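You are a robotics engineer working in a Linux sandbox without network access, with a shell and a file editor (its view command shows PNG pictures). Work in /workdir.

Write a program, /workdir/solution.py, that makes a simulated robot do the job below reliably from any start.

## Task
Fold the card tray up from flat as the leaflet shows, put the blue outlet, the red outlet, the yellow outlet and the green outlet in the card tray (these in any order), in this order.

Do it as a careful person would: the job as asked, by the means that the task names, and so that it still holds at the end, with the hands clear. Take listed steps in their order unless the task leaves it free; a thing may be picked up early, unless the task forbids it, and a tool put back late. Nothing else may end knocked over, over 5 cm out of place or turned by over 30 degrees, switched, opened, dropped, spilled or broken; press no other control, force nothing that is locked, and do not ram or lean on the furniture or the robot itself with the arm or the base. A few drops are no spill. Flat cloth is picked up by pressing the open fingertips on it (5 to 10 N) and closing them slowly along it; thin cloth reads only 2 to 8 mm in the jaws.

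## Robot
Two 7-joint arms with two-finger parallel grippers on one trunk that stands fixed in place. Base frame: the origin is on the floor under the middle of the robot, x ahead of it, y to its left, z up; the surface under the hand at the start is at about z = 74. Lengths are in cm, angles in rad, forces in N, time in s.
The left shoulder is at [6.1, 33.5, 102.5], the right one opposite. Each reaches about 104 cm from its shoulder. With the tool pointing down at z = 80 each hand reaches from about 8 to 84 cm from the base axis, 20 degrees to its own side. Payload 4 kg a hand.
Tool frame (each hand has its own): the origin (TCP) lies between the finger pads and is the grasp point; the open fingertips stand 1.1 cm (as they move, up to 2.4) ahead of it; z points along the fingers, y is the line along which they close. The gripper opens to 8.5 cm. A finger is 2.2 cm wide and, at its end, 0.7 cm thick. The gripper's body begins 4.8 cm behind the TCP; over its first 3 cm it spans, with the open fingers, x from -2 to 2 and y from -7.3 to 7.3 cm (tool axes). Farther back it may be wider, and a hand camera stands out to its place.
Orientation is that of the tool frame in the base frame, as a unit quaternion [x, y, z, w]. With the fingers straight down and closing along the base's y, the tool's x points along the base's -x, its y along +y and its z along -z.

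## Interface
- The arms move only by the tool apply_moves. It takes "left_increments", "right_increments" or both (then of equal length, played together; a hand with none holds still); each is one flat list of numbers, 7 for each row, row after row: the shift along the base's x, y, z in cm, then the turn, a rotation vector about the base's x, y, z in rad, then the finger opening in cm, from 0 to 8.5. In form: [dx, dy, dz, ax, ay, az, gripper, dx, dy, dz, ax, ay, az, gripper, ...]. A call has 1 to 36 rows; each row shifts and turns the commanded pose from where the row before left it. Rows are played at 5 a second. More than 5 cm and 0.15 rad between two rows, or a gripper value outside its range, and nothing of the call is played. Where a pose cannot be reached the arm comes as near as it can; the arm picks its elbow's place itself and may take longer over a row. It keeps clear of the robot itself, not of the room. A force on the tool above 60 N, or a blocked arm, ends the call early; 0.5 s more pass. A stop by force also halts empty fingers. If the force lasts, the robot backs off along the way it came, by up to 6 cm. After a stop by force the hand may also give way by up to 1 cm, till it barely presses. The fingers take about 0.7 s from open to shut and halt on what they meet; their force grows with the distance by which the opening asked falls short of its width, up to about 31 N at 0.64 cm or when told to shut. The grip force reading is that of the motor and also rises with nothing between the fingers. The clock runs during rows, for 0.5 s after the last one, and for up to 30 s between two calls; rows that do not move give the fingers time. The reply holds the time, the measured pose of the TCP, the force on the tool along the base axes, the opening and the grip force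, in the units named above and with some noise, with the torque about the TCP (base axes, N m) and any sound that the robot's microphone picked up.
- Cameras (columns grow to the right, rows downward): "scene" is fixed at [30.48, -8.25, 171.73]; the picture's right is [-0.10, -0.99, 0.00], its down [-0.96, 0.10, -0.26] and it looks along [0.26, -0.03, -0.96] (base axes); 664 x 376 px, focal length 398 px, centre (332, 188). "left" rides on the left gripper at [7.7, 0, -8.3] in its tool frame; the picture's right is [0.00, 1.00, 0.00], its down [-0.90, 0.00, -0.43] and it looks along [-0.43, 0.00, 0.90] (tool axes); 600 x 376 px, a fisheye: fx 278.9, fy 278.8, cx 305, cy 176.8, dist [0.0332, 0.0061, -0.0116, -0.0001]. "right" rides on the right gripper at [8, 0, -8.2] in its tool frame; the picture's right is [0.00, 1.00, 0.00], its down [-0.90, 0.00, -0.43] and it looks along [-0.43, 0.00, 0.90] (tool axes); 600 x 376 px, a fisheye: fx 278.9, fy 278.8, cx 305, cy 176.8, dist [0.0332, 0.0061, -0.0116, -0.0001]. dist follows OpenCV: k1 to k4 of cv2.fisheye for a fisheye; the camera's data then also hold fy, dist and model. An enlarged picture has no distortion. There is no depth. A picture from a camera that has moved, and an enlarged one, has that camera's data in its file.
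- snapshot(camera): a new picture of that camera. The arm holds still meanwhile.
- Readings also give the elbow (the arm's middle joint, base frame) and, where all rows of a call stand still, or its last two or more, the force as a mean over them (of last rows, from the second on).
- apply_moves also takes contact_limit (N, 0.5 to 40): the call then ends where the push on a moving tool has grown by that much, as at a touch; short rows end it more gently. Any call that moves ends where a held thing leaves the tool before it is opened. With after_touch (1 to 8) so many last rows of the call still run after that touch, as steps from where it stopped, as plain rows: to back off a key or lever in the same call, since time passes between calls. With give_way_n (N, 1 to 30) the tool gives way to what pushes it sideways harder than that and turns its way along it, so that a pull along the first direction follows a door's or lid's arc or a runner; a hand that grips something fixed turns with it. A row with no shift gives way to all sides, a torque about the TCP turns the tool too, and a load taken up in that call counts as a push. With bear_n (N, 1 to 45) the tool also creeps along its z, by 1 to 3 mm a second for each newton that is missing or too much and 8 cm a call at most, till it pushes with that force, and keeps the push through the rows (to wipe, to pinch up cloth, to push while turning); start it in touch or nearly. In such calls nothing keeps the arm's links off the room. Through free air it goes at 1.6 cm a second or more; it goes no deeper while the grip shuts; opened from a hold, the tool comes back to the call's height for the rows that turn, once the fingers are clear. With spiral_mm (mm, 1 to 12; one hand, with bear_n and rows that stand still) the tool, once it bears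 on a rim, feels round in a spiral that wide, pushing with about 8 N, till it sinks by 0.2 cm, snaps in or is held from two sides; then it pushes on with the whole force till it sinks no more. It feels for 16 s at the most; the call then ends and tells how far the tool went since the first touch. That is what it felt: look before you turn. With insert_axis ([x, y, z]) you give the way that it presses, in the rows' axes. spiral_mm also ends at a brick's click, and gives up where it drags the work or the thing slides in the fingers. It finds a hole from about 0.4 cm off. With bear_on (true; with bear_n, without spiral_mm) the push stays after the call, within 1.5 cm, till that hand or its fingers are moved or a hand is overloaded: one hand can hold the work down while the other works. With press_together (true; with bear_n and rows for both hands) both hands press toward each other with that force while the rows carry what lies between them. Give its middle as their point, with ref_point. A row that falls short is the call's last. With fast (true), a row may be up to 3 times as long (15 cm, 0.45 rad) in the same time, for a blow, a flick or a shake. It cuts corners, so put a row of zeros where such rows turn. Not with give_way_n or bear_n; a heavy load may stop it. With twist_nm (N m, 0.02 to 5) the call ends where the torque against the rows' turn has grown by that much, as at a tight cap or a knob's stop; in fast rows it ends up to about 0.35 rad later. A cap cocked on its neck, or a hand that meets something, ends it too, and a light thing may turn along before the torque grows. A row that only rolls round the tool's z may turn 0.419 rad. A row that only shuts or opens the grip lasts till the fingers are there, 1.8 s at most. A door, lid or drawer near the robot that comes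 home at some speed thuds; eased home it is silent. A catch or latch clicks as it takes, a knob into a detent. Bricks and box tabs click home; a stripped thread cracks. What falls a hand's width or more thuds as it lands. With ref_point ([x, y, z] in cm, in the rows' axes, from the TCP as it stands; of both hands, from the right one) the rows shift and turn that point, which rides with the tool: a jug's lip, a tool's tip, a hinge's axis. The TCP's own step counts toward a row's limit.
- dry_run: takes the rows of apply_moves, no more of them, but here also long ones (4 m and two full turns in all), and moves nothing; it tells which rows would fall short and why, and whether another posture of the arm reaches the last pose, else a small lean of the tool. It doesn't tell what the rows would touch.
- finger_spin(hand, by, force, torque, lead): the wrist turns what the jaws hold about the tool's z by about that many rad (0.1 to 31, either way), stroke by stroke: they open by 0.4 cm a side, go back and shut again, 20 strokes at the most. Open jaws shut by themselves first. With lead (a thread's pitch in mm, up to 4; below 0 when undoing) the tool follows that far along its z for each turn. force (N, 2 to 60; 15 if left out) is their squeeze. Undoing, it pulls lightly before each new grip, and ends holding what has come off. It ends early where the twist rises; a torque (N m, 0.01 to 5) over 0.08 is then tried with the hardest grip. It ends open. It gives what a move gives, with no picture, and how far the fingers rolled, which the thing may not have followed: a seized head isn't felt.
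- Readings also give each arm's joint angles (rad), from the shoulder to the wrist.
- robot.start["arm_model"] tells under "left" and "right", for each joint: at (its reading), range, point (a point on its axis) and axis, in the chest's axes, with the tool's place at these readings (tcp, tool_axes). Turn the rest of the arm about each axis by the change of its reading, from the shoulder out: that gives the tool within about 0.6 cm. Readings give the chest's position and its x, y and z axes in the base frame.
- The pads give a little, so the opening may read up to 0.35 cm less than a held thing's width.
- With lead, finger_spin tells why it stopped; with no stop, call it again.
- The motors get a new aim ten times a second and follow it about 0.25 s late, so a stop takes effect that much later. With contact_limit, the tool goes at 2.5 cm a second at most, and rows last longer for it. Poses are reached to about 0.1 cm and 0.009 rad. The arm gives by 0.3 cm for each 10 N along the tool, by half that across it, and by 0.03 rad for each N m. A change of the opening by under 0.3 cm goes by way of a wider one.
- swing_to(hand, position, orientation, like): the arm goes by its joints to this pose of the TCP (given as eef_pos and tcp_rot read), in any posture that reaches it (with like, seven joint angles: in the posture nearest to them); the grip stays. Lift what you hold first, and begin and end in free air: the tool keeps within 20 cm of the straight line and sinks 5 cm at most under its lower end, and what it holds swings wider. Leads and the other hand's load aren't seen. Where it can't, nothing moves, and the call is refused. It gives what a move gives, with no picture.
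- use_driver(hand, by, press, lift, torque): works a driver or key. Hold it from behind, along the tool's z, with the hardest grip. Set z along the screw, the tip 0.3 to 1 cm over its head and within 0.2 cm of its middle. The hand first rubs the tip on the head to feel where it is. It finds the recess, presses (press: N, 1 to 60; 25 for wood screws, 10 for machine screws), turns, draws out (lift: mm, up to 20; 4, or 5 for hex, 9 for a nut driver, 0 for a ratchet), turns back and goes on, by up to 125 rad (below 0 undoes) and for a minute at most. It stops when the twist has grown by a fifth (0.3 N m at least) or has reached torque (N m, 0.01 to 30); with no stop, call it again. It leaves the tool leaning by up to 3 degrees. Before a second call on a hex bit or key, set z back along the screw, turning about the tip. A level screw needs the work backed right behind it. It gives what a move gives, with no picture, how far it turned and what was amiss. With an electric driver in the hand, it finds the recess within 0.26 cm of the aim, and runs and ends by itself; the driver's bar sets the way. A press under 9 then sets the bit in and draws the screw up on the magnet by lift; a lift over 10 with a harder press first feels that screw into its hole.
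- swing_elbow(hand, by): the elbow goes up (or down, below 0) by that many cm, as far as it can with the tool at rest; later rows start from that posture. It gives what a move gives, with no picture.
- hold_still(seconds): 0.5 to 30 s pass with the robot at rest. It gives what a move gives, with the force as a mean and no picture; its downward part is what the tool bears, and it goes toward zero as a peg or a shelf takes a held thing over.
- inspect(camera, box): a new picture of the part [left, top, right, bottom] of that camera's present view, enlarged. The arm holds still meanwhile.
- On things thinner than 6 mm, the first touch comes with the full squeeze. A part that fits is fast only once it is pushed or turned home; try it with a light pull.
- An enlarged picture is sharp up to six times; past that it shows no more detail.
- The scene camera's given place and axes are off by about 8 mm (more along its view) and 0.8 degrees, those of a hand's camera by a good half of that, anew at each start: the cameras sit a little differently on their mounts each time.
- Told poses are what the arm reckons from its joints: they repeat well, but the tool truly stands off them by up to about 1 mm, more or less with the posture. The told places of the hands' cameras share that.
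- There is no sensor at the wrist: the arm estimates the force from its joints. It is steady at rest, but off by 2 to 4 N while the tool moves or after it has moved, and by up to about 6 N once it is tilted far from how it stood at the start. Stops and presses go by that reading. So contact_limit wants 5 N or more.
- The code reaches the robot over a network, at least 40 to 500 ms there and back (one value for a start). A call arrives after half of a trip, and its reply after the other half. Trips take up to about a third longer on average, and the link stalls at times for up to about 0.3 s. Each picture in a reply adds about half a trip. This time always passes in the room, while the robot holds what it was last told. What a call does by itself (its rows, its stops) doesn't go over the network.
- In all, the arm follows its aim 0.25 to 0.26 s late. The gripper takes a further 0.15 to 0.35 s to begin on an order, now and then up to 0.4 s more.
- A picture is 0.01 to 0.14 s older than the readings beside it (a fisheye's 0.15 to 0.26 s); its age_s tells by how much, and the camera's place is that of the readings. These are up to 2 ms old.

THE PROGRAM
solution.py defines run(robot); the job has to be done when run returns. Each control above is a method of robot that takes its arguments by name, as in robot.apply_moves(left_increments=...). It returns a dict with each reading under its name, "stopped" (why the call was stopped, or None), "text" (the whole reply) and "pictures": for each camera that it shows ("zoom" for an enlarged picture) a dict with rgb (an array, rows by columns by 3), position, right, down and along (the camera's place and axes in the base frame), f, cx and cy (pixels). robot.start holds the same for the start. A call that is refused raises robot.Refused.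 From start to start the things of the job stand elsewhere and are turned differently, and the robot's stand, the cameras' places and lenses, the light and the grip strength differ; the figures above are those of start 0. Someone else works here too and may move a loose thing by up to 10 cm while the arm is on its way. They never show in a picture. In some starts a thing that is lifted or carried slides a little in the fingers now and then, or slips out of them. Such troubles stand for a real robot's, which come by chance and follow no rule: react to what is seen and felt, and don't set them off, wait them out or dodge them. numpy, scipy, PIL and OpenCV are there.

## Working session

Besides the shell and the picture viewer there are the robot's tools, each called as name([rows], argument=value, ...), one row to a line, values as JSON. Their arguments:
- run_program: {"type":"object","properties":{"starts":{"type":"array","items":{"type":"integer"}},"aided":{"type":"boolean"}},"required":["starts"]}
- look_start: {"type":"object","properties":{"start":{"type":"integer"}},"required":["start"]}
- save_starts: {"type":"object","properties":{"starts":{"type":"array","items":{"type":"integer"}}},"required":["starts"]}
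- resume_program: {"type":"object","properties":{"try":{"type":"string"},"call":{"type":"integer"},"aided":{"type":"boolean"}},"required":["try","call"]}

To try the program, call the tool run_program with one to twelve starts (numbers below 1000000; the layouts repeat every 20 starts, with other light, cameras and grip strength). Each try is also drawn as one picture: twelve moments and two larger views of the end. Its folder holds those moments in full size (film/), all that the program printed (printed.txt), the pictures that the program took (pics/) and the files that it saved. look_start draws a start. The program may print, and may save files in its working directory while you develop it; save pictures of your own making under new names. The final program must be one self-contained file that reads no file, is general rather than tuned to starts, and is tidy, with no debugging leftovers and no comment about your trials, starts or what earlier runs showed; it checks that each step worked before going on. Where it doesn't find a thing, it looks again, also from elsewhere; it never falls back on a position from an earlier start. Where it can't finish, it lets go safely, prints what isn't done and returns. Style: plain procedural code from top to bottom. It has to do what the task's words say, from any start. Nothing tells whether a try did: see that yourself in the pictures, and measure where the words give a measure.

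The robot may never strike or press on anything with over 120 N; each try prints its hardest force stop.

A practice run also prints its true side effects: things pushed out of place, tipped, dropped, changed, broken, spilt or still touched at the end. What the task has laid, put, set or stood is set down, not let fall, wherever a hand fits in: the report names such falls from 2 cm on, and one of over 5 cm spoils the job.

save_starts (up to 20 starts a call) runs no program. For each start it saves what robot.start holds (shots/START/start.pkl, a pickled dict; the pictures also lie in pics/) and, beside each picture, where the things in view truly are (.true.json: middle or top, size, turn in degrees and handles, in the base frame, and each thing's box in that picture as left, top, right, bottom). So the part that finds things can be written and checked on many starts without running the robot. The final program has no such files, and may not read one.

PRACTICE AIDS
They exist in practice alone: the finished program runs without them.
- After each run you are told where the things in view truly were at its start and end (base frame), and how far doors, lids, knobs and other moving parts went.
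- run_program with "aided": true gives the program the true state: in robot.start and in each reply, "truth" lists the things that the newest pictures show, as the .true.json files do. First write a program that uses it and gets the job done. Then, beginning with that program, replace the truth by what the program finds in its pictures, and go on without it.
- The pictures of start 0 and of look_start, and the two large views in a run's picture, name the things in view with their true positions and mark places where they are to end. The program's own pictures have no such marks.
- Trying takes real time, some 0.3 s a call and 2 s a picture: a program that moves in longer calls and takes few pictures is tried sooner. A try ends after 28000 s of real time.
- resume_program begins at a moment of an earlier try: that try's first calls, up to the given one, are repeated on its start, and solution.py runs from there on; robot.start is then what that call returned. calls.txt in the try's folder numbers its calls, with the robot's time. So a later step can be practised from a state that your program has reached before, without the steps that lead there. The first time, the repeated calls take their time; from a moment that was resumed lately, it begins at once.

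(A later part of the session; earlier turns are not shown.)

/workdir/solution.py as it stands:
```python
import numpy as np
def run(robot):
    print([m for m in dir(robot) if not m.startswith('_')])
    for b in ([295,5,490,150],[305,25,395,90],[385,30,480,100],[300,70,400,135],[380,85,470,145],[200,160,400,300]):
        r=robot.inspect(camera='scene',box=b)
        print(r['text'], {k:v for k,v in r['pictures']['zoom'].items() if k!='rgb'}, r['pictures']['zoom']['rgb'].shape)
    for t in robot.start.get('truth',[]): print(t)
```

run_program(starts=[6], aided=true)

```text
start 6: the program ran to its end; ended at 2 s after 6 calls; force stops 0; side effects: none; picture: runs/002_start6/film.png
truly, at the start (base frame, cm): card tray middle [45.7, 18.7, 74.1], turned -106.0 degrees; blue outlet middle [64.6, 22.2, 76.9], turned -6.0 degrees; card tray inside top [46.0, 18.6, 74.3], turned -106.0 degrees; red outlet middle [64.4, 3.9, 76.9], turned -172.0 degrees; yellow outlet middle [68.4, -17.6, 76.9], turned -116.0 degrees; green outlet middle [63.2, -7.9, 76.9], turned -159.0 degrees; card tray left outer wall middle [49.5, 32.4, 74.1], turned to 0.0 degrees (shut 90.0, open 0.0); card tray back wall middle [55.4, 16.0, 74.1], turned to 0.0 degrees (shut 90.0, open 0.0); card tray left back ear middle [58.9, 29.0, 74.1], turned to 0.0 degrees (shut 90.0, open 0.0); card tray left wall top middle [50.5, 36.0, 74.1], turned to 0.0 degrees (shut 90.0, open 0.0); card tray front wall middle [36.0, 21.4, 74.1], turned to 0.0 degrees (shut 90.0, open 0.0); card tray left front ear middle [39.8, 34.4, 74.1], turned to 0.0 degrees (shut 90.0, open 0.0); card tray left inner wall middle [51.5, 39.6, 74.1], turned to 0.0 degrees (shut 90.0, open 0.0); card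 tray right outer wall middle [41.8, 5.0, 74.1], turned to 0.0 degrees (shut 90.0, open 0.0); card tray right inner wall middle [39.8, -2.2, 74.1], turned to 0.0 degrees (shut 90.0, open 0.0); card tray right back ear middle [51.6, 3.0, 74.1], turned to 0.0 degrees (shut 90.0, open 0.0)
truly, at the end (base frame, cm): card tray middle [45.7, 18.7, 74.1], turned -106.0 degrees; blue outlet middle [64.6, 22.2, 76.9], turned -6.0 degrees; card tray inside top [46.0, 18.6, 74.3], turned -106.0 degrees; red outlet middle [64.4, 3.9, 76.9], turned -172.0 degrees; yellow outlet middle [68.4, -17.6, 76.9], turned -116.0 degrees; green outlet middle [63.2, -7.9, 76.9], turned -159.0 degrees; card tray left outer wall middle [49.5, 32.4, 74.1], turned to 0.0 degrees (shut 90.0, open 0.0); card tray back wall middle [55.4, 16.0, 74.1], turned to 0.0 degrees (shut 90.0, open 0.0); card tray left back ear middle [58.9, 29.0, 74.1], turned to 0.0 degrees (shut 90.0, open 0.0); card tray left wall top middle [50.5, 36.0, 74.1], turned to 0.0 degrees (shut 90.0, open 0.0); card tray front wall middle [36.0, 21.4, 74.1], turned to 0.0 degrees (shut 90.0, open 0.0); card tray left front ear middle [39.8, 34.4, 74.1], turned to 0.0 degrees (shut 90.0, open 0.0); card tray left inner wall middle [51.5, 39.6, 74.1], turned to 0.0 degrees (shut 90.0, open 0.0); card tray right outer wall middle [41.8, 5.0, 74.1], turned to 0.0 degrees (shut 90.0, open 0.0); card tray right inner wall middle [39.8, -2.2, 74.1], turned to 0.0 degrees (shut 90.0, open 0.0); card tray right back ear middle [51.6, 3.0, 74.1], turned to 0.0 degrees (shut 90.0, open 0.0)
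truly, parts that move: card tray left outer wall turns from 90 (shut) to 0 (open) degrees: 0 at the start, 0 to 0 on the way, 0 at the end; card tray back wall turns from 90 (shut) to 0 (open) degrees: 0 at the start, 0 to 0 on the way, 0 at the end; card tray left back ear turns from 90 (shut) to 0 (open) degrees: 0 at the start, 0 to 0 on the way, 0 at the end; card tray left wall top turns from 90 (shut) to 0 (open) degrees: 0 at the start, 0 to 0 on the way, 0 at the end; card tray front wall turns from 90 (shut) to 0 (open) degrees: 0 at the start, 0 to 0 on the way, 0 at the end; card tray left front ear turns from 90 (shut) to 0 (open) degrees: 0 at the start, 0 to 0 on the way, 0 at the end; card tray left inner wall turns from 90 (shut) to 0 (open) degrees: 0 at the start, 0 to 0 on the way, 0 at the end; card tray right outer wall turns from 90 (shut) to 0 (open) degrees: 0 at the start, 0 to 0 on the way, 0 at the end
'yaw': -6.0, 'tilt': 0, 'foot_top_z': [74.0, 79.8]}
{'name': 'card tray inside', 'top': [46.0, 18.6, 74.3], 'size': [17.2, 10.6], 'yaw': -106.0}
{'name': 'red outlet', 'centre': [64.4, 3.9, 76.9], 'size': [5.0, 6.2, 5.8], 'yaw': -172.0, 'tilt': 0, 'foot_top_z': [74.0, 79.8]}
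{'name': 'yellow outlet', 'centre': [68.4, -17.6, 76.9], 'size': [5.0, 6.2, 5.8], 'yaw': -116.0, 'tilt': 0, 'foot_top_z': [74.0, 79.8]}
{'name': 'green outlet', 'centre': [63.2, -7.9, 76.9], 'size': [5.0, 6.2, 5.8], 'yaw': -159.0, 'tilt': 0, 'foot_top_z': [74.0, 79.8]}
{'name': 'card tray left outer wall', 'centre': [49.5, 32.4, 74.1], 'moves': 'turns', 'axis': [0.96, -0.27, 0.0], 'pivot': [48.6, 29.1, 74.1], 'now': 0.0, 'shut_open': [90.0, 0.0]}
{'name': 'card tray back wall', 'centre': [55.4, 16.0, 74.1], 'moves': 'turns', 'axis': [-0.27, -0.96, 0.0], 'pivot': [52.1, 16.9, 74.1], 'now': 0.0, 'shut_open': [90.0, 0.0]}
{'name': 'card tray left back ear', 'centre': [58.9, 29.0, 74.1], 'handles': [[59.1, 31.5, 74.1]], 'moves': 'turns', 'axis': [0.96, -0.27, 0.0], 'pivot': [58.2, 26.1, 74.1], 'now': 0.0, 'shut_open': [90.0, 0.0]}
{'name': 'card tray left wall top', 'centre': [50.5, 36.0, 74.1], 'moves': 'turns', 'axis': [0.96, -0.27, 0.0], 'pivot': [50.4, 35.7, 74.1], 'now': 0.0, 'shut_open': [90.0, 0.0]}
{'name': 'card tray front wall', 'centre': [36.0, 21.4, 74.1], 'moves': 'turns', 'axis': [0.27, 0.96, 0.0], 'pivot': [39.3, 20.5, 74.1], 'now': 0.0, 'shut_open': [90.0, 0.0]}
{'name': 'card tray left front ear', 'centre': [39.8, 34.4, 74.1], 'handles': [[40.8, 36.6, 74.1]], 'moves': 'turns', 'axis': [0.96, -0.27, 0.0], 'pivot': [38.8, 31.5, 74.1], 'now': 0.0, 'shut_open': [90.0, 0.0]}
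{'name': 'card tray left inner wall', 'centre': [51.5, 39.6, 74.1], 'handles': [[52.2, 42.0, 74.1]], 'moves': 'turns', 'axis': [0.96, -0.27, 0.0], 'pivot': [50.6, 36.3, 74.1], 'now': 0.0, 'shut_open': [90.0, 0.0]}
{'name': 'card tray right outer wall', 'centre': [41.8, 5.0, 74.1], 'moves': 'turns', 'axis': [-0.96, 0.27, 0.0], 'pivot': [42.7, 8.3, 74.1], 'now': 0.0, 'shut_open': [90.0, 0.0]}
{'name': 'card tray right inner wall', 'centre': [39.8, -2.2, 74.1], 'handles': [[39.1, -4.6, 74.1]], 'moves': 'turns', 'axis': [-0.96, 0.27, 0.0], 'pivot': [40.7, 1.1, 74.1], 'now': 0.0, 'shut_open': [90.0, 0.0]}
{'name': 'card tray right back ear', 'centre': [51.6, 3.0, 74.1], 'handles': [[50.5, 0.8, 74.1]], 'moves': 'turns', 'axis': [-0.96, 0.27, 0.0], 'pivot': [52.6, 5.9, 74.1], 'now': 0.0, 'shut_open': [90.0, 0.0]}
```

```bash
cd /workdir; ls -R runs/002_start6; head -c 2500 runs/002_start6/printed.txt; cat runs/002_start6/calls.txt
```

```text
runs/002_start6:
calls.txt
film
film.png
pics
printed.txt
solution.py

runs/002_start6/film:
00_0s.png
01_0s.png
02_0s.png
03_0s.png
04_0s.png
05_0s.png
06_2s.png
07_2s.png
08_2s.png
09_2s.png
10_2s.png
11_2s.png

runs/002_start6/pics:
000_left.json
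000_left.png
000_right.json
000_right.png
000_scene.json
000_scene.png
001_zoom.json
001_zoom.png
002_zoom.json
002_zoom.png
003_zoom.json
003_zoom.png
004_zoom.json
004_zoom.png
005_zoom.json
005_zoom.png
006_zoom.json
006_zoom.png
['Refused', 'start']
2.59 times; it has an f, cx and cy of its own {'position': array([  7.44,  -0.74, 204.81]), 'right': array([ 0.2585, -0.966 ,  0.    ]), 'down': array([-0.9015, -0.2412, -0.3594]), 'along': array([ 0.3472,  0.0929, -0.9332]), 'f': 1339.4, 'cx': 175.1, 'cy': 474.5, 'age_s': 0.092} (376, 664, 3)
5.78 times; it has an f, cx and cy of its own {'position': array([  7.44,  -0.74, 204.81]), 'right': array([ 0.2585, -0.966 ,  0.    ]), 'down': array([-0.9015, -0.2412, -0.3594]), 'along': array([ 0.3472,  0.0929, -0.9332]), 'f': 2987.9, 'cx': 227.9, 'cy': 942.9, 'age_s': 0.06} (376, 664, 3)
5.37 times; it has an f, cx and cy of its own {'position': array([  7.44,  -0.74, 204.81]), 'right': array([ 0.2585, -0.966 ,  0.    ]), 'down': array([-0.9015, -0.2412, -0.3594]), 'along': array([ 0.3472,  0.0929, -0.9332]), 'f': 2774.5, 'cx': -207.8, 'cy': 848.7, 'age_s': 0.068} (376, 664, 3)
5.78 times; it has an f, cx and cy of its own {'position': array([  7.44,  -0.74, 204.81]), 'right': array([ 0.2585, -0.966 ,  0.    ]), 'down': array([-0.9015, -0.2412, -0.3594]), 'along': array([ 0.3472,  0.0929, -0.9332]), 'f': 2987.9, 'cx': 227.9, 'cy': 682.6, 'age_s': 0.105} (376, 664, 3)
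6.27 times; it has an f, cx and cy of its own {'position': array([  7.44,  -0.74, 204.81]), 'right': array([ 0.2585, -0.966 ,  0.    ]), 'down': array([-0.9015, -0.2412, -0.3594]), 'along': array([ 0.3472,  0.0929, -0.9332]), 'f': 3236.9, 'cx': -250.8, 'cy': 645.5, 'age_s': 0.083} (376, 664, 3)
2.69 times; it has an f, cx and cy of its own {'position': array([  7.44,  -0.74, 204.81]), 'right': array([ 0.2585, -0.966 ,  0.    ]), 'down': array([-0.9015, -0.2412, -0.3594]), 'along': array([ 0.3472,  0.0929, -0.9332]), 'f': 1387.2, 'cx': 417.9, 'cy': 75.2, 'age_s': 0.054} (376, 664, 3)
{'name': 'card tray', 'centre': [45.7, 18.7, 74.1], 'size': [21.6, 13.3, 0.3], 'yaw': -106.0, 'tilt': 0, 'foot_top_z': [74.0, 74.3]}
{'name': 'blue outlet', 'centre': [64.6, 22.2, 76.9], 'size': [5.0, 6.2, 5.8], 'yaw': -6.0, 'tilt': 0, 'foot_top_z': [74.0, 79.8]}
{'name': 'card tray inside', 'top': [46.0, 18.6, 74.3], 'size': [17.2, 10.6], 'yaw': -106.0}
{'name': 'red outlet', 'centre': [64.4, 3.9, 76.9], 'size': [5.0, 6.2, 5.8], 'yaw': -172.0, 'tilt': 0, 'foot_top_z': [74.0, 79.8]}
{'name': 'yellow outlet', 'centre': [68.4, -17.6, 76.9], 'size': [5.0, 6.2, 5.8], 'yaw': -116.0, 'tilt': 0, 'foot_top_z': [74.0, 79.8]}
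{'name': 'green outlet', 'centre': [63.2, -7.9, 76.9], 'size': [5.0, 6.2, 5.8], 'yaw'1 0.1 s inspect
2 0.4 s inspect
3 0.8 s inspect
4 1.1 s inspect
5 1.4 s inspect
6 1.8 s inspect
```

```bash
cd /workdir; cat > w/grid.py <<'E'
import sys,cv2,numpy as np
out=sys.argv[1]; n=int(sys.argv[2]); fs=sys.argv[3:]
ims=[cv2.imread(f) for f in fs]
H=max(i.shape[0] for i in ims); W=max(i.shape[1] for i in ims)
o=[]
for f,i in zip(fs,ims):
    c=np.zeros((H,W,3),np.uint8); c[:i.shape[0],:i.shape[1]]=i
    cv2.putText(c,f.split('/')[-1],(5,16),0,0.5,(0,0,255),1); o.append(c)
while len(o)%n: o.append(np.zeros((H,W,3),np.uint8))
cv2.imwrite(out,np.vstack([np.hstack(o[i:i+n]) for i in range(0,len(o),n)]))
E
python3 w/grid.py w/a.png 2 runs/002_start6/pics/00?_zoom.png
```

```text
(no output)
```

View /workdir/w/a.png

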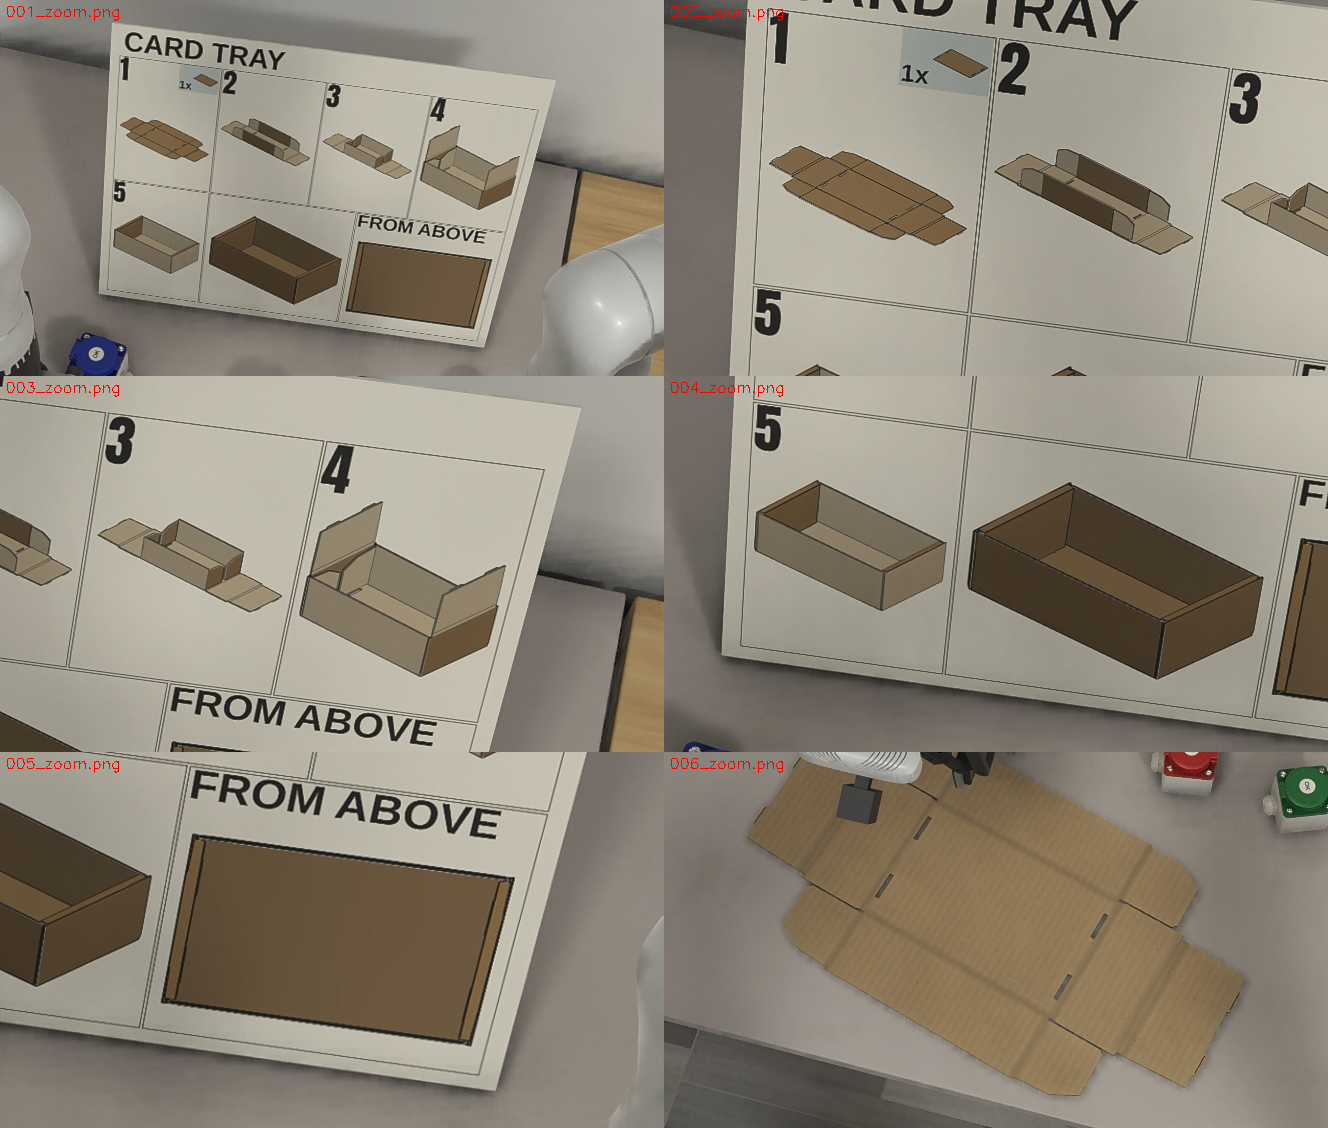

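```bash
cd /workdir; cat > w/lib.py <<'E'
import numpy as np, cv2
from scipy.spatial.transform import Rotation as Rot
S = {}
HANDS = ('left', 'right')
def A(*a): return np.array(a, float)
def unit(a): return np.asarray(a, float) / np.linalg.norm(a)
def take(r):
    if 'left_eef_pos' in r:
        S['r'] = r
    for t in r.get('truth', []) or []:
        S.setdefault('T', {})[t['name']] = t
    S['fresh'] = [t['name'] for t in r.get('truth', []) or []]
    return r
def init(robot):
    S['robot'] = robot
    take(robot.start)
    S['grip'] = {h: min(8.5, max(0, robot.start[h + '_opening'])) for h in HANDS}
    for h in HANDS:
        if S['grip'][h] < 0.6: S['grip'][h] = 0
    if 'card tray' not in S.get('T', {}):
        take(robot.snapshot(camera='scene'))
    frame()
def frame():
    t = S['T']['card tray']
    yaw = (t['yaw'] + 180) % 180 - 180
    setframe(t['centre'][0], t['centre'][1], yaw)
def setframe(x, y, yaw):
    S['o'] = A(x, y, 74.0); S['F'] = Rot.from_euler('z', yaw, degrees=True).as_matrix()
def pose(h):
    r = S['r']
    return np.array(r[h + '_eef_pos']), Rot.from_quat(r[h + '_tcp_rot']).as_matrix()
def tipd(g):
    return np.interp(g, [0, 2, 4, 6, 8.5], [2.4, 2.38, 2.2, 1.85, 1.1])
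def ori(z, x):
    z = unit(z); x = np.asarray(x, float); x = unit(x - z * (x @ z))
    return np.column_stack([x, np.cross(z, x), z])
def W(tip, R, g=0):
    """tip place and axes in the tray frame -> TCP pose in base"""
    Rb = S['F'] @ R
    return S['o'] + S['F'] @ np.asarray(tip, float) - Rb[:, 2] * tipd(g), Rb, g
def tip(h):
    p, R = pose(h)
    return S['F'].T @ (p + R[:, 2] * tipd(S['r'][h + '_opening']) - S['o'])
def force(h):
    return S['F'].T @ np.array(S['r'][h + '_ft_force'])
def rows(h, way, step, turn):
    p, R = pose(h); g = S['grip'][h]; out = []
    for q, Q, gg in way:
        rv = Rot.from_matrix(Q @ R.T).as_rotvec()
        n = int(max(1, np.ceil(np.linalg.norm(q - p) / step), np.ceil(np.linalg.norm(rv) / turn)))
        for i in range(n):
            out.append([*((q - p) / n), *(rv / n), g + (gg - g) * (i + 1) / n])
        p, R, g = q, Q, gg
    return out
def move(left=None, right=None, step=3.0, turn=0.14, **kw):
    rs = {h: rows(h, w, step, turn) for h, w in (('left', left), ('right', right)) if w}
    n = max(len(v) for v in rs.values())
    for h, v in rs.items():
        v += [[0] * 6 + [v[-1][6]]] * (n - len(v))
    for i in range(0, n, 36):
        r = take(S['robot'].apply_moves(**{h + '_increments': [float(x) for row in v[i:i + 36] for x in row[:6] + [min(8.5, max(0, row[6]))]] for h, v in rs.items()}, **kw))
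        for h, v in rs.items(): S['grip'][h] = v[i:i + 36][-1][6]
        if r['stopped']:
            print('STOP', r['stopped']); break
    for l in r['text'].split('\n'):
        if any(k in l.lower() for k in ('sound', 'click', 'thud', 'short', 'hear')): print('TXT', l)
    return r
def go(h, way, **kw):
    return move(**{h: way}, **kw)
def short(n):
    return ''.join(w[0] for w in n.split()[2:]).upper()
def say(label, snap=('scene',)):
    fr = set()
    for c in snap:
        take(S['robot'].snapshot(camera=c)); fr |= set(S['fresh'])
    T = S['T']; t = T['card tray']
    print(label, 't=%.0f' % S['r']['clock'], *['%s%s F%s' % (h[0], np.round(tip(h), 2), np.round(force(h), 1)) for h in HANDS],
          '|', t['centre'], t['yaw'], t['tilt'], ' '.join('%s=%.0f' % (short(n), T[n]['now']) for n in sorted(T) if 'now' in T[n] and n in fr and abs(T[n]['now']) > 0.5))
def zoom(pt, half=14):
    c = S['robot'].start['pictures'].get('scene') or S.get('cam') or S['robot'].snapshot(camera='scene')['pictures']['scene']
    S['cam'] = c
    d = S['o'] + S['F'] @ np.asarray(pt, float) - c['position']; z = d @ c['along']
    x = c['cx'] + c['f'] * (d @ c['right']) / z; y = c['cy'] + c['f'] * (d @ c['down']) / z; w = half * c['f'] / z
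    take(S['robot'].inspect(camera='scene', box=[int(max(0, x - w * 1.5)), int(max(0, y - w)), int(min(663, x + w * 1.5)), int(min(375, y + w))]))
sd = lambda a: np.sin(np.radians(a))
cd = lambda a: np.cos(np.radians(a))
E
cat > w/e.py <<'E'
def run(robot):
    init(robot)
    RL = ori([sd(25),0,-cd(25)],[0,-1,0])
    RL = ori([sd(25),0,-cd(25)],[-1,0,0])
    RR = ori([0,0,-1],[0,-1,0])
    r=move(left=[W([-6,2,6],RL)], right=[W([5,-15.5,6],RR)])
    print(r['text'], r['pictures'].keys(), r.keys())
    say('above')
    r=go('left',[W([-6,2,-1],RL)],step=0.5,contact_limit=6); print(r['text']); say('touchL')
    r=go('right',[W([5,-15.5,-1],RR)],step=0.5,contact_limit=6); say('touchR')
    zoom([0,-8,0])
    r=take(robot.apply_moves(left_increments=[0]*7*3,bear_n=15,bear_on=True)); print(r['text']); say('bear')
    z=tip('right')[2]
    go('right',[W([5,-15.5,z+0.2],RR)]); say('up')
    for v in (-14.8,-14.6,-14.5,-14.4,-14.3):
        go('right',[W([5,v,z+0.2],RR)]); say('in %.1f'%v,())
    for dz,v in ((0.5,-14.3),(1.0,-14.2),(1.5,-14.0)):
        go('right',[W([5,v,z+0.2+dz],RR)],step=0.25); say('up %.1f'%dz)
    zoom([0,-8,0])
E
cat > w/mk.sh <<'E'
cd /workdir; cat w/lib.py w/e.py > solution.py; python3 -c "import ast;ast.parse(open('solution.py').read())"
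E
sh w/mk.sh
```

```text
(no output)
```

run_program(starts=[17], aided=true)

```text
start 17: the program ran to its end; ended at 25 s after 23 calls; force stops 0; side effects: shelf tray is still touched; picture: runs/003_start17/film.png
truly, at the start (base frame, cm): card tray middle [42.8, 3.5, 74.1], turned -69.0 degrees; blue outlet middle [60.0, 18.5, 76.9], turned -35.0 degrees; card tray inside top [43.2, 3.6, 74.3], turned -69.0 degrees; red outlet middle [61.9, 6.3, 76.9], turned -148.0 degrees; yellow outlet middle [64.3, -8.3, 76.9], turned -113.0 degrees; green outlet middle [64.4, -19.6, 76.9], turned 107.0 degrees; card tray left back ear middle [47.4, 19.6, 74.1], turned to 0.0 degrees (shut 90.0, open 0.0); card tray left outer wall middle [37.8, 16.8, 74.1], turned to 0.0 degrees (shut 90.0, open 0.0); card tray left wall top middle [36.5, 20.3, 74.1], turned to 0.0 degrees (shut 90.0, open 0.0); card tray right inner wall middle [50.5, -16.8, 74.1], turned to 0.0 degrees (shut 90.0, open 0.0); card tray back wall middle [52.3, 7.0, 74.1], turned to 0.0 degrees (shut 90.0, open 0.0); card tray left inner wall middle [35.2, 23.8, 74.1], turned to 0.0 degrees (shut 90.0, open 0.0); card tray right wall top middle [49.2, -13.3, 74.1], turned to 0.0 degrees (shut 90.0, open 0.0); card tray right outer wall middle [47.8, -9.8, 74.1], turned to 0.0 degrees (shut 90.0, open 0.0); card tray right front ear middle [38.3, -12.6, 74.1], turned to 0.0 degrees (shut 90.0, open 0.0); card tray left front ear middle [28.8, 12.6, 74.1], turned to 0.0 degrees (shut 90.0, open 0.0)
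truly, at the end (base frame, cm): card tray middle [43.1, 3.4, 74.1], turned -69.0 degrees; blue outlet middle [60.0, 18.5, 76.9], turned -35.0 degrees; card tray inside top [43.5, 3.6, 74.3], turned -69.0 degrees; red outlet middle [61.9, 6.3, 76.9], turned -148.0 degrees; yellow outlet middle [64.3, -8.3, 76.9], turned -113.0 degrees; green outlet middle [64.4, -19.6, 76.9], turned 107.0 degrees; card tray front wall middle [33.7, -0.3, 74.2], turned to 1.0 degrees (shut 90.0, open 0.0); card tray left outer wall middle [37.9, 16.7, 74.1], turned to 0.0 degrees (shut 90.0, open 0.0); card tray right front ear middle [38.8, -12.8, 74.2], turned to 0.0 degrees (shut 90.0, open 0.0); card tray left back ear middle [47.4, 19.6, 74.2], turned to 0.0 degrees (shut 90.0, open 0.0); card tray back wall middle [52.5, 7.1, 74.2], turned to 0.0 degrees (shut 90.0, open 0.0); card tray left wall top middle [36.5, 20.2, 74.2], turned to -0.0 degrees (shut 90.0, open 0.0); card tray left front ear middle [28.9, 12.3, 74.2], turned to 0.0 degrees (shut 90.0, open 0.0); card tray left inner wall middle [35.2, 23.6, 74.2], turned to -0.0 degrees (shut 90.0, open 0.0); card tray right outer wall middle [48.3, -9.9, 74.2], turned to 0.0 degrees (shut 90.0, open 0.0); card tray right wall top middle [49.7, -13.3, 74.2], turned to 0.0 degrees (shut 90.0, open 0.0)
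truly, parts that move: card tray left back ear turns from 90 (shut) to 0 (open) degrees: 0 at the start, 0 to 0 on the way, 0 at the end; card tray left outer wall turns from 90 (shut) to 0 (open) degrees: 0 at the start, 0 to 0 on the way, 0 at the end; card tray left wall top turns from 90 (shut) to 0 (open) degrees: 0 at the start, 0 to 0 on the way, -0 at the end; card tray right inner wall turns from 90 (shut) to 0 (open) degrees: 0 at the start, 0 to 0 on the way, 0 at the end; card tray back wall turns from 90 (shut) to 0 (open) degrees: 0 at the start, 0 to 0 on the way, 0 at the end; card tray left inner wall turns from 90 (shut) to 0 (open) degrees: 0 at the start, 0 to 0 on the way, -0 at the end; card tray right wall top turns from 90 (shut) to 0 (open) degrees: 0 at the start, 0 to 0 on the way, 0 at the end; card tray right outer wall turns from 90 (shut) to 0 (open) degrees: 0 at the start, 0 to 0 on the way, 0 at the end
7  1.   0.8] r[  5.03 -15.55   5.95] F[-1.4 -0.3  0.3] | [42.8, 3.5, 74.1] -69.0 0 
STOP stopped in row 14 (right hand): the force on the tool changed by as much as was asked; the commanded pose now lies on the row's line, as far along as the tool got
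touchR t=10 l[-6.01  1.92  0.74] F[-0.1  0.4  0.1] r[  5.03 -15.54   0.  ] F[-0.7 -0.6  0.2] | [42.8, 3.5, 74.1] -69.0 0 
clock: 12.4
left_eef_pos: [42.08, 10.71, 76.87]
left_tcp_rot: [0.556, 0.803, -0.117, 0.179]
left_ft_force: [-1.4, 6.1, 13.8]
left_mean force: [-1.72, 5.0, 12.02]
left_still pressing with: 15
left_wrist_torque: [-0.04, 0.11, 0.1]
left_opening: 0.0
left_gripper_force: 29.0
left_joint angles: [-0.255, 0.871, -0.826, 2.234, 1.812, 0.267, 2.302]
left_elbow: [36.7, 41.81, 129.91]
right_eef_pos: [30.08, -6.75, 76.4]
right_tcp_rot: [-0.181, 0.983, 0.0, -0.002]
right_ft_force: [-0.9, 0.6, -0.3]
right_mean force: [-1.11, 0.41, -0.56]
right_wrist_torque: [-0.1, -0.07, 0.28]
right_opening: 0.0
right_gripper_force: 29.1
right_joint angles: [0.311, 0.777, -0.738, 2.136, 0.962, 0.609, 1.754]
right_elbow: [33.98, -24.79, 132.8]
left joints allow a turn about the tool's z of: [1.92, -5.585]
chest position: [0.0, -0.0, 102.48]
chest axes: [[1.0, 0.0, 0.0003], [0.0, 1.0, -0.0001], [-0.0003, 0.0001, 1.0]]
bear t=12 l[-5.99  1.93  0.69] F[-6.2  0.9 13.8] r[  5.01 -15.56   0.  ] F[-0.9 -0.6 -0.3] | [42.9, 3.5, 74.1] -69.0 0 
up t=14 l[-5.98  1.91  0.68] F[-6.   1.1 13.9] r[  5.02 -15.45   0.22] F[-0.2 -0.  -0.9] | [42.9, 3.5, 74.1] -69.0 0 
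in -14.8 t=15 l[-5.98  1.91  0.68] F[-5.4  1.1 12.6] r[  5.01 -14.92   0.12] F[ 0.9 -1.8 -0.4] | [42.9, 3.5, 74.1] -69.0 0 
in -14.6 t=16 l[-5.97  1.92  0.68] F[-5.8  1.5 13.9] r[  5.03 -14.56   0.31] F[0.3 0.3 0.6] | [42.9, 3.5, 74.1] -69.0 0 
in -14.5 t=17 l[-5.97  1.92  0.68] F[-5.4  1.3 13.2] r[  5.02 -14.55   0.17] F[ 1.3 -2.2  0.5] | [42.9, 3.5, 74.1] -69.0 0 
in -14.4 t=18 l[-5.94  1.94  0.68] F[-5.2  1.5 13.5] r[  4.99 -14.47   0.17] F[-0.4 -2.5  0.2] | [42.9, 3.5, 74.1] -69.0 0 
in -14.3 t=19 l[-5.88  1.96  0.68] F[-5.   1.4 13.2] r[  5.05 -14.4    0.16] F[ 0.5 -4.3  1.1] | [43.0, 3.4, 74.1] -69.0 0 
up 0.5 t=21 l[-5.83  1.99  0.68] F[-3.8  2.6 10.7] r[  4.89 -13.98   0.75] F[0. 0. 1.] | [43.1, 3.4, 74.1] -69.0 0 FW=1
up 1.0 t=22 l[-5.83  2.    0.68] F[-4.9  1.9 14.8] r[  5.   -14.3    1.21] F[-0.3  0.   0.5] | [43.1, 3.4, 74.1] -69.0 0 FW=1
up 1.5 t=24 l[-5.83  2.    0.68] F[-5.   1.4 14.7] r[  4.97 -14.02   1.68] F[-1.  -0.6  0.3] | [43.1, 3.4, 74.1] -69.0 0 FW=1
```

```bash
cd /workdir; head -50 runs/003_start17/printed.txt | cut -c1-400; ls runs/003_start17/pics/*.png; python3 w/grid.py w/a.png 2 runs/003_start17/pics/*_zoom.png
```

```text
clock: 2.8
left_eef_pos: [42.11, 10.73, 82.19]
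left_tcp_rot: [0.553, 0.804, -0.126, 0.178]
left_ft_force: [0.9, 1.6, -1.3]
left_wrist_torque: [-0.28, 0.04, 0.0]
left_opening: 0.0
left_gripper_force: 28.7
left_joint angles: [-0.389, 0.798, -1.021, 2.199, 1.241, 0.346, 2.827]
left_elbow: [33.21, 45.12, 132.22]
right_eef_pos: [30.05, -6.73, 82.32]
right_tcp_rot: [-0.182, 0.983, -0.001, -0.002]
right_ft_force: [0.9, -0.4, 1.3]
right_wrist_torque: [0.06, 0.24, -0.01]
right_opening: 0.0
right_gripper_force: 29.3
right_joint angles: [0.201, 0.672, -0.901, 2.091, 0.782, 0.764, 1.904]
right_elbow: [31.4, -28.58, 135.7]
left joints allow a turn about the tool's z of: [0.349, -6.283]
right joints allow a turn about the tool's z of: [6.283, -1.571]
chest position: [0.02, -0.01, 102.48]
chest axes: [[1.0, 0.0, 0.0], [0.0, 1.0, 0.0], [0.0, 0.0, 1.0]] dict_keys([]) dict_keys(['stopped', 'text', 'clock', 'left_eef_pos', 'left_tcp_rot', 'left_ft_force', 'left_wrist_torque', 'left_opening', 'left_gripper_force', 'left_joint angles', 'left_elbow', 'right_eef_pos', 'right_tcp_rot', 'right_ft_force', 'right_wrist_torque', 'right_opening', 'right_gripper_force', 'right_joint angles', 'rig
above t=3 l[-5.98  1.93  6.02] F[-1.2  1.4 -1.3] r[  4.98 -15.58   5.92] F[0.7 0.7 1.3] | [42.8, 3.5, 74.1] -69.0 0 
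STOP stopped in row 13 (left hand): the force on the tool changed by as much as was asked; the commanded pose now lies on the row's line, as far along as the tool got
clock: 6.5
left_eef_pos: [42.07, 10.76, 76.91]
left_tcp_rot: [0.554, 0.804, -0.12, 0.178]
left_ft_force: [0.7, 1.0, 0.8]
left_wrist_torque: [-0.04, 0.11, 0.12]
left_opening: 0.0
left_gripper_force: 29.3
left_joint angles: [-0.258, 0.867, -0.82, 2.232, 1.796, 0.253, 2.318]
left_elbow: [36.49, 41.8, 130.09]
right_eef_pos: [30.1, -6.77, 82.35]
right_tcp_rot: [-0.181, 0.983, 0.0, -0.002]
right_ft_force: [-0.8, 1.2, 0.3]
right_wrist_torque: [0.04, -0.01, -0.05]
right_opening: 0.0
right_gripper_force: 29.6
right_joint angles: [0.197, 0.67, -0.902, 2.093, 0.78, 0.763, 1.906]
right_elbow: [31.41, -28.7, 135.8]
left joints allow a turn about the tool's z of: [1.92, -5.585]
chest position: [0.02, -0.01, 102.48]
chest axes: [[1.0, 0.0, 0.0], [0.0, 1.0, 0.0], [0.0, 0.0, 1.0]]
stopped in row 13 (left hand): the force on the tool changed by as much as was asked; the commanded pose now lies on the row's line, as far along as the tool got
touchL t=6 l[-6.03  1.93  0.73] F[-0.7  1.   0.8] r[  5.03 -15.55   5.95] F[-1.4 -0.3  0.3] | [42.8, 3.5, 74.1] -69.0 0 
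STOP stopped in row 14 (right hand): the force on the tool changed by as much as was asked; the commanded pose now lies on the row's line, as far along as the tool got
touchR t=10 l[-6.01  1.92  0.74] F[-0.1  0.4  0.1] r[  5.03 -15.54   0.  ] F[-0.7 -0.6  0.2] | [42.8, 3.5, 74.1] -69.0 0 
clock: 12.4
left_eef_pos: [42.08, 10.71, 76.87]
left_tcp_rot: [0.556, 0.803, -0.117, 0.179]
runs/003_start17/pics/000_left.png
runs/003_start17/pics/000_right.png
runs/003_start17/pics/000_scene.png
runs/003_start17/pics/002_scene.png
runs/003_start17/pics/004_scene.png
runs/003_start17/pics/006_scene.png
runs/003_start17/pics/007_zoom.png
runs/003_start17/pics/009_scene.png
runs/003_start17/pics/011_scene.png
runs/003_start17/pics/019_scene.png
runs/003_start17/pics/021_scene.png
runs/003_start17/pics/023_scene.png
runs/003_start17/pics/024_zoom.png
```

View /workdir/w/a.png

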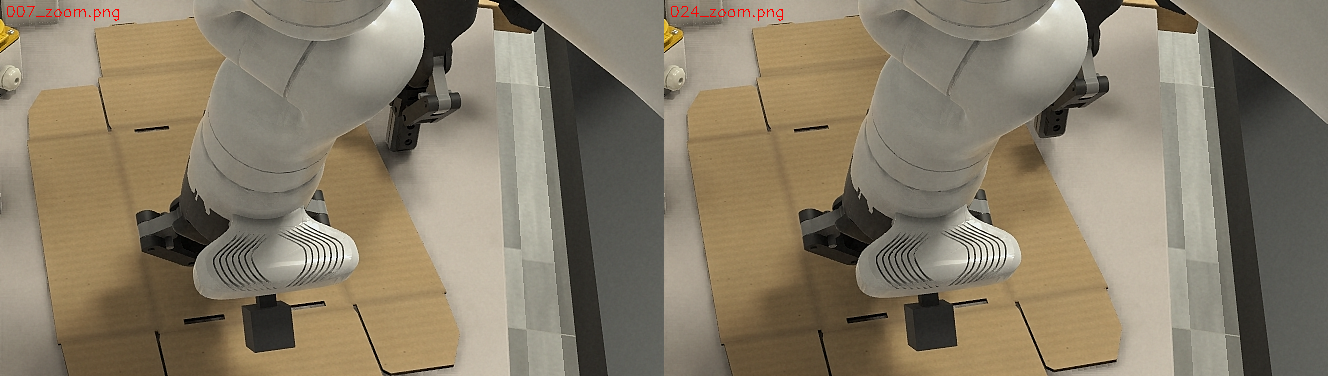

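View /workdir/runs/003_start17/film.png

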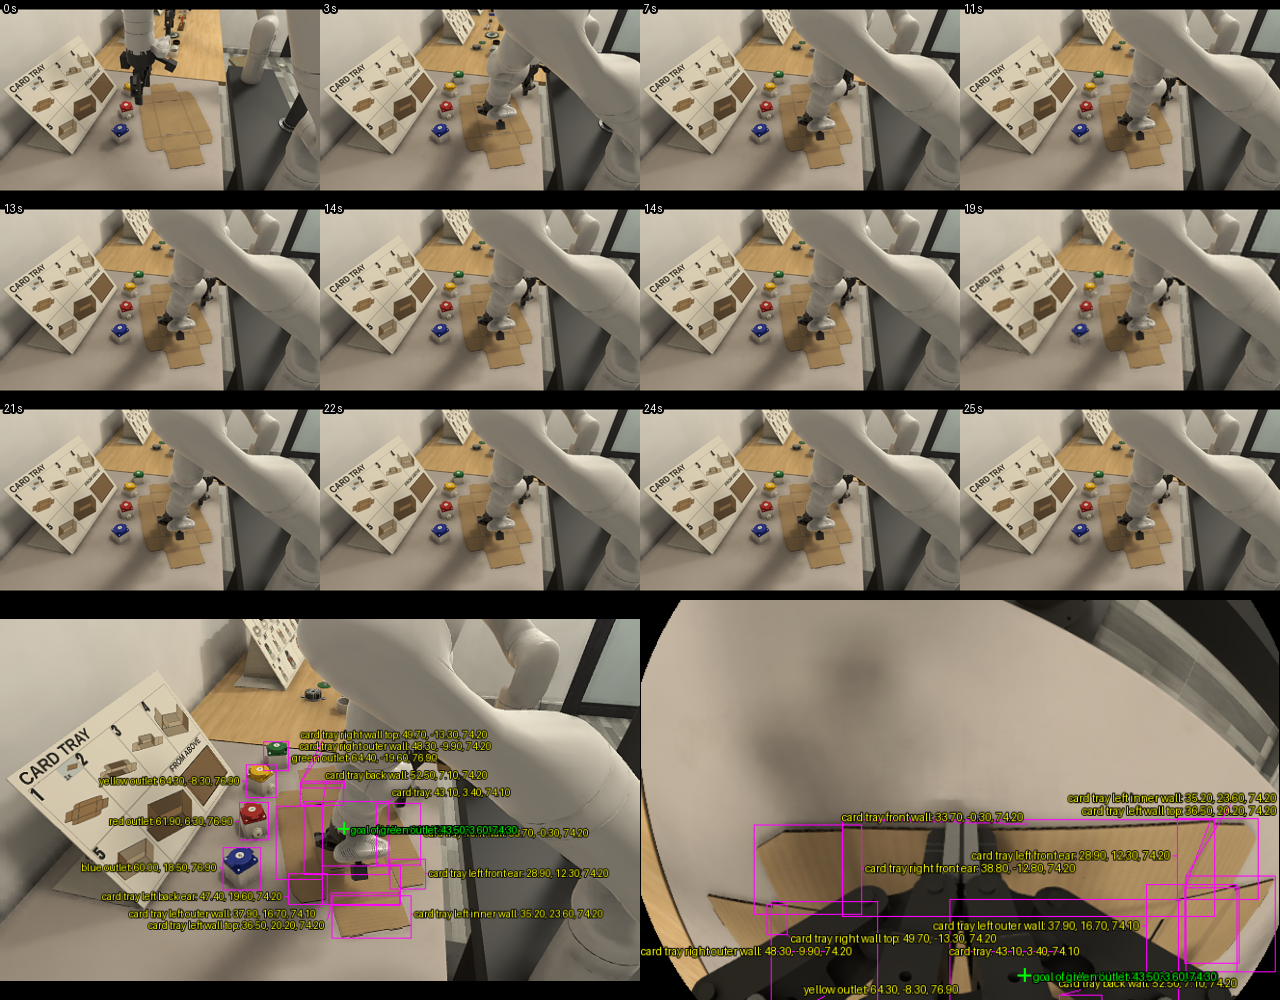

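```bash
cd /workdir; python3 - <<'E'
s=open('w/lib.py').read()
a=s.index('def rows('); b=s.index('def go(')
s=s[:a]+'''def rows(h, way, step, turn):
    p, R = S['cmd'][h]; g = S['grip'][h]; out = []
    for q, Q, gg in way:
        rv = Rot.from_matrix(Q @ R.T).as_rotvec()
        n = int(max(1, np.ceil(np.linalg.norm(q - p) / step), np.ceil(np.linalg.norm(rv) / turn)))
        for i in range(n):
            out.append([*((q - p) / n), *(rv / n), g + (gg - g) * (i + 1) / n])
        p, R, g = q, Q, gg
    return out
def move(left=None, right=None, step=3.0, turn=0.14, **kw):
    rs = {h: rows(h, w, step, turn) for h, w in (('left', left), ('right', right)) if w}
    n = max(len(v) for v in rs.values())
    for h, v in rs.items():
        v += [[0] * 6 + [v[-1][6]]] * (n - len(v))
    for i in range(0, n, 36):
        r = take(S['robot'].apply_moves(**{h + '_increments': [float(x) for row in v[i:i + 36] for x in row[:6] + [min(8.5, max(0, row[6]))]] for h, v in rs.items()}, **kw))
        for h, v in rs.items():
            p, R = S['cmd'][h]; m = pose(h)[0]; best = None
            for row in v[i:i + 36]:
                d = A(*row[:3]); t = np.clip((m - p) @ d / max(d @ d, 1e-9), 0, 1)
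                e = np.linalg.norm(p + t * d - m)
                if best is None or e < best[0]: best = (e, p + t * d, Rot.from_rotvec(A(*row[3:6]) * t).as_matrix() @ R, row[6])
                p = p + d; R = Rot.from_rotvec(row[3:6]).as_matrix() @ R
            if r['stopped']:
                S['cmd'][h] = best[1:3] if 'contact_limit' in kw else pose(h); S['grip'][h] = best[3]
            else:
                S['cmd'][h] = (p, R); S['grip'][h] = row[6]
        if r['stopped']:
            if 'as much as was asked' not in r['stopped']: print('STOP', r['stopped'])
            break
    for l in r['text'].split('\\n'):
        if not l.startswith(('left', 'right', 'chest', 'clock', 'stopped')): print('TXT', l)
    return r
def by(h, d, g=None, **kw):
    p, R = S['cmd'][h]
    return go(h, [(p + S['F'] @ np.asarray(d, float), R, S['grip'][h] if g is None else g)], **kw)
'''+s[b:]
s=s.replace("    for h in HANDS:\n        if S['grip']","    S['cmd'] = {h: pose(h) for h in HANDS}\n    for h in HANDS:\n        if S['grip']")
open('w/lib.py','w').write(s)
E
cat > w/e.py <<'E'
def run(robot):
    init(robot)
    RL = ori([sd(35),0,-cd(35)],[-1,0,0])
    RR = ori([0,0,-1],[0,-1,0])
    move(left=[W([0,3,6],RL,5)], right=[W([4,-15.5,6],RR)])
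    go('left',[W([0,3,1.5],RL,5)])
    go('left',[W([0,3,-1],RL,5)],step=0.3,contact_limit=6); say('touchL',())
    by('left',[0,0,-0.6],step=0.3); say('press',())
    go('right',[W([2,-15.5,1.0],RR)])
    go('right',[W([2,-15.5,-1],RR)],step=0.3,contact_limit=6); say('touchR',('right',))
    z=tip('right')[2]
    go('right',[W([2,-15.5,z+0.05],RR)]); say('up',())
    go('right',[W([2,-13.5,z+0.05],RR)],step=0.15,contact_limit=6); say('in',('right',))
    by('right',[0,0.1,0]); say('in',('right',))
    v0=tip('right')[1]
    for i in range(6):
        by('right',[0,0.03+0.02*i,0.25],step=0.13); say('up',('right',))
E
sh w/mk.sh
```

```text
(no output)
```

run_program(starts=[17], aided=true)

```text
start 17: the program ran to its end; ended at 28 s after 24 calls; force stops 0; side effects: shelf tray is still touched; picture: runs/004_start17/film.png
truly, at the start (base frame, cm): card tray middle [42.8, 3.5, 74.1], turned -69.0 degrees; blue outlet middle [60.0, 18.5, 76.9], turned -35.0 degrees; card tray inside top [43.2, 3.6, 74.3], turned -69.0 degrees; red outlet middle [61.9, 6.3, 76.9], turned -148.0 degrees; yellow outlet middle [64.3, -8.3, 76.9], turned -113.0 degrees; green outlet middle [64.4, -19.6, 76.9], turned 107.0 degrees; card tray left back ear middle [47.4, 19.6, 74.1], turned to 0.0 degrees (shut 90.0, open 0.0); card tray left outer wall middle [37.8, 16.8, 74.1], turned to 0.0 degrees (shut 90.0, open 0.0); card tray left wall top middle [36.5, 20.3, 74.1], turned to 0.0 degrees (shut 90.0, open 0.0); card tray right inner wall middle [50.5, -16.8, 74.1], turned to 0.0 degrees (shut 90.0, open 0.0); card tray back wall middle [52.3, 7.0, 74.1], turned to 0.0 degrees (shut 90.0, open 0.0); card tray left inner wall middle [35.2, 23.8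, 74.1], turned to 0.0 degrees (shut 90.0, open 0.0); card tray right wall top middle [49.2, -13.3, 74.1], turned to 0.0 degrees (shut 90.0, open 0.0); card tray right outer wall middle [47.8, -9.8, 74.1], turned to 0.0 degrees (shut 90.0, open 0.0); card tray right front ear middle [38.3, -12.6, 74.1], turned to 0.0 degrees (shut 90.0, open 0.0); card tray left front ear middle [28.8, 12.6, 74.1], turned to 0.0 degrees (shut 90.0, open 0.0)
truly, at the end (base frame, cm): card tray middle [43.8, 3.9, 74.1], turned -69.0 degrees; blue outlet middle [60.0, 18.5, 76.9], turned -35.0 degrees; card tray inside top [44.2, 4.0, 74.3], turned -69.0 degrees; red outlet middle [61.9, 6.3, 76.9], turned -148.0 degrees; yellow outlet middle [64.3, -8.3, 76.9], turned -113.0 degrees; green outlet middle [64.4, -19.6, 76.9], turned 107.0 degrees; card tray front wall middle [34.4, 0.3, 74.2], turned to 0.1 degrees (shut 90.0, open 0.0); card tray back wall middle [53.2, 7.5, 74.2], turned to 0.0 degrees (shut 90.0, open 0.0); card tray right front ear middle [39.4, -12.3, 74.2], turned to 0.0 degrees (shut 90.0, open 0.0); card tray left outer wall middle [38.7, 17.2, 74.1], turned to 0.0 degrees (shut 90.0, open 0.0); card tray left back ear middle [48.3, 20.0, 74.2], turned to 0.0 degrees (shut 90.0, open 0.0); card tray right outer wall middle [48.9, -9.5, 74.1], turned to 0.0 degrees (shut 90.0, open 0.0); card tray left front ear middle [29.7, 12.9, 74.2], turned to 0.0 degrees (shut 90.0, open 0.0); card tray right back ear middle [57.9, -5.2, 74.2], turned to 0.0 degrees (shut 90.0, open 0.0); card tray left wall top middle [37.4, 20.7, 74.1], turned to 0.0 degrees (shut 90.0, open 0.0); card tray right wall top middle [50.3, -12.9, 74.2], turned to -0.0 degrees (shut 90.0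, open 0.0)
truly, parts that move: card tray left back ear turns from 90 (shut) to 0 (open) degrees: 0 at the start, 0 to 0 on the way, 0 at the end; card tray left outer wall turns from 90 (shut) to 0 (open) degrees: 0 at the start, 0 to 0 on the way, 0 at the end; card tray left wall top turns from 90 (shut) to 0 (open) degrees: 0 at the start, 0 to 0 on the way, 0 at the end; card tray right inner wall turns from 90 (shut) to 0 (open) degrees: 0 at the start, 0 to 0 on the way, 0 at the end; card tray back wall turns from 90 (shut) to 0 (open) degrees: 0 at the start, 0 to 0 on the way, 0 at the end; card tray left inner wall turns from 90 (shut) to 0 (open) degrees: 0 at the start, 0 to 0 on the way, 0 at the end; card tray right wall top turns from 90 (shut) to 0 (open) degrees: 0 at the start, 0 to 0 on the way, -0 at the end; card tray right outer wall turns from 90 (shut) to 0 (open) degrees: 0 at the start, 0 to 0 on the way, 0 at the end
touchL t=6 l[0.12 3.03 1.04] F[-0.6  0.6 -0.9] r[  4.06 -15.45   5.93] F[-1.6 -0.2 -0.2] | [42.8, 3.5, 74.1] -69.0 0 
press t=8 l[0.09 3.06 0.99] F[-3.1 -0.9 11.3] r[  4.05 -15.46   5.94] F[-1.8 -0.9 -1.4] | [42.8, 3.5, 74.1] -69.0 0 
touchR t=11 l[0.07 3.05 1.02] F[-1.1 -0.1  0.9] r[  2.06 -15.47   0.  ] F[ 0.  -0.5  0.1] | [42.8, 3.5, 74.1] -69.0 0 
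up t=13 l[0.09 3.05 1.03] F[-0.9  0.1  0.2] r[  2.05 -15.55   0.11] F[-0.6 -0.7 -0.1] | [42.9, 3.4, 74.1] -69.0 0 
in t=16 l[0.09 3.05 1.02] F[-0.9  1.8  0. ] r[ 2.070e+00 -1.357e+01  1.000e-02] F[ 0.1 -1.   0.6] | [43.7, 3.8, 74.1] -69.0 0 
in t=18 l[0.09 3.06 1.03] F[-1.   1.5 -0.3] r[  1.99 -13.49   0.03] F[-0.7 -0.3  0.1] | [43.8, 3.9, 74.1] -69.0 0 
up t=19 l[0.09 3.05 1.02] F[-1.   1.2 -0.1] r[  1.97 -13.48   0.27] F[-1.  -0.4  0.4] | [43.8, 3.9, 74.1] -69.0 0 
up t=21 l[0.09 3.05 1.02] F[-1.   1.3 -0.1] r[  1.99 -13.39   0.53] F[-0.4 -0.7  0.3] | [43.8, 3.9, 74.1] -69.0 0 
up t=22 l[0.09 3.06 1.02] F[-1.1  1.5 -0.4] r[  2.03 -13.3    0.8 ] F[-0.1 -0.4  0.7] | [43.8, 3.9, 74.1] -69.0 0 
up t=24 l[0.09 3.06 1.02] F[-1.1  1.5 -0.3] r[  2.02 -13.24   0.99] F[-1.2 -0.9  0.2] | [43.8, 3.9, 74.1] -69.0 0 
up t=26 l[0.09 3.06 1.03] F[-1.1  1.5 -0.4] r[  2.04 -13.16   1.25] F[0.1 0.6 0.7] | [43.8, 3.9, 74.1] -69.0 0 
up t=27 l[0.09 3.06 1.03] F[-1.1  1.6 -0.2] r[  1.98 -13.06   1.46] F[-0.6 -0.4  0. ] | [43.8, 3.9, 74.1] -69.0 0
```

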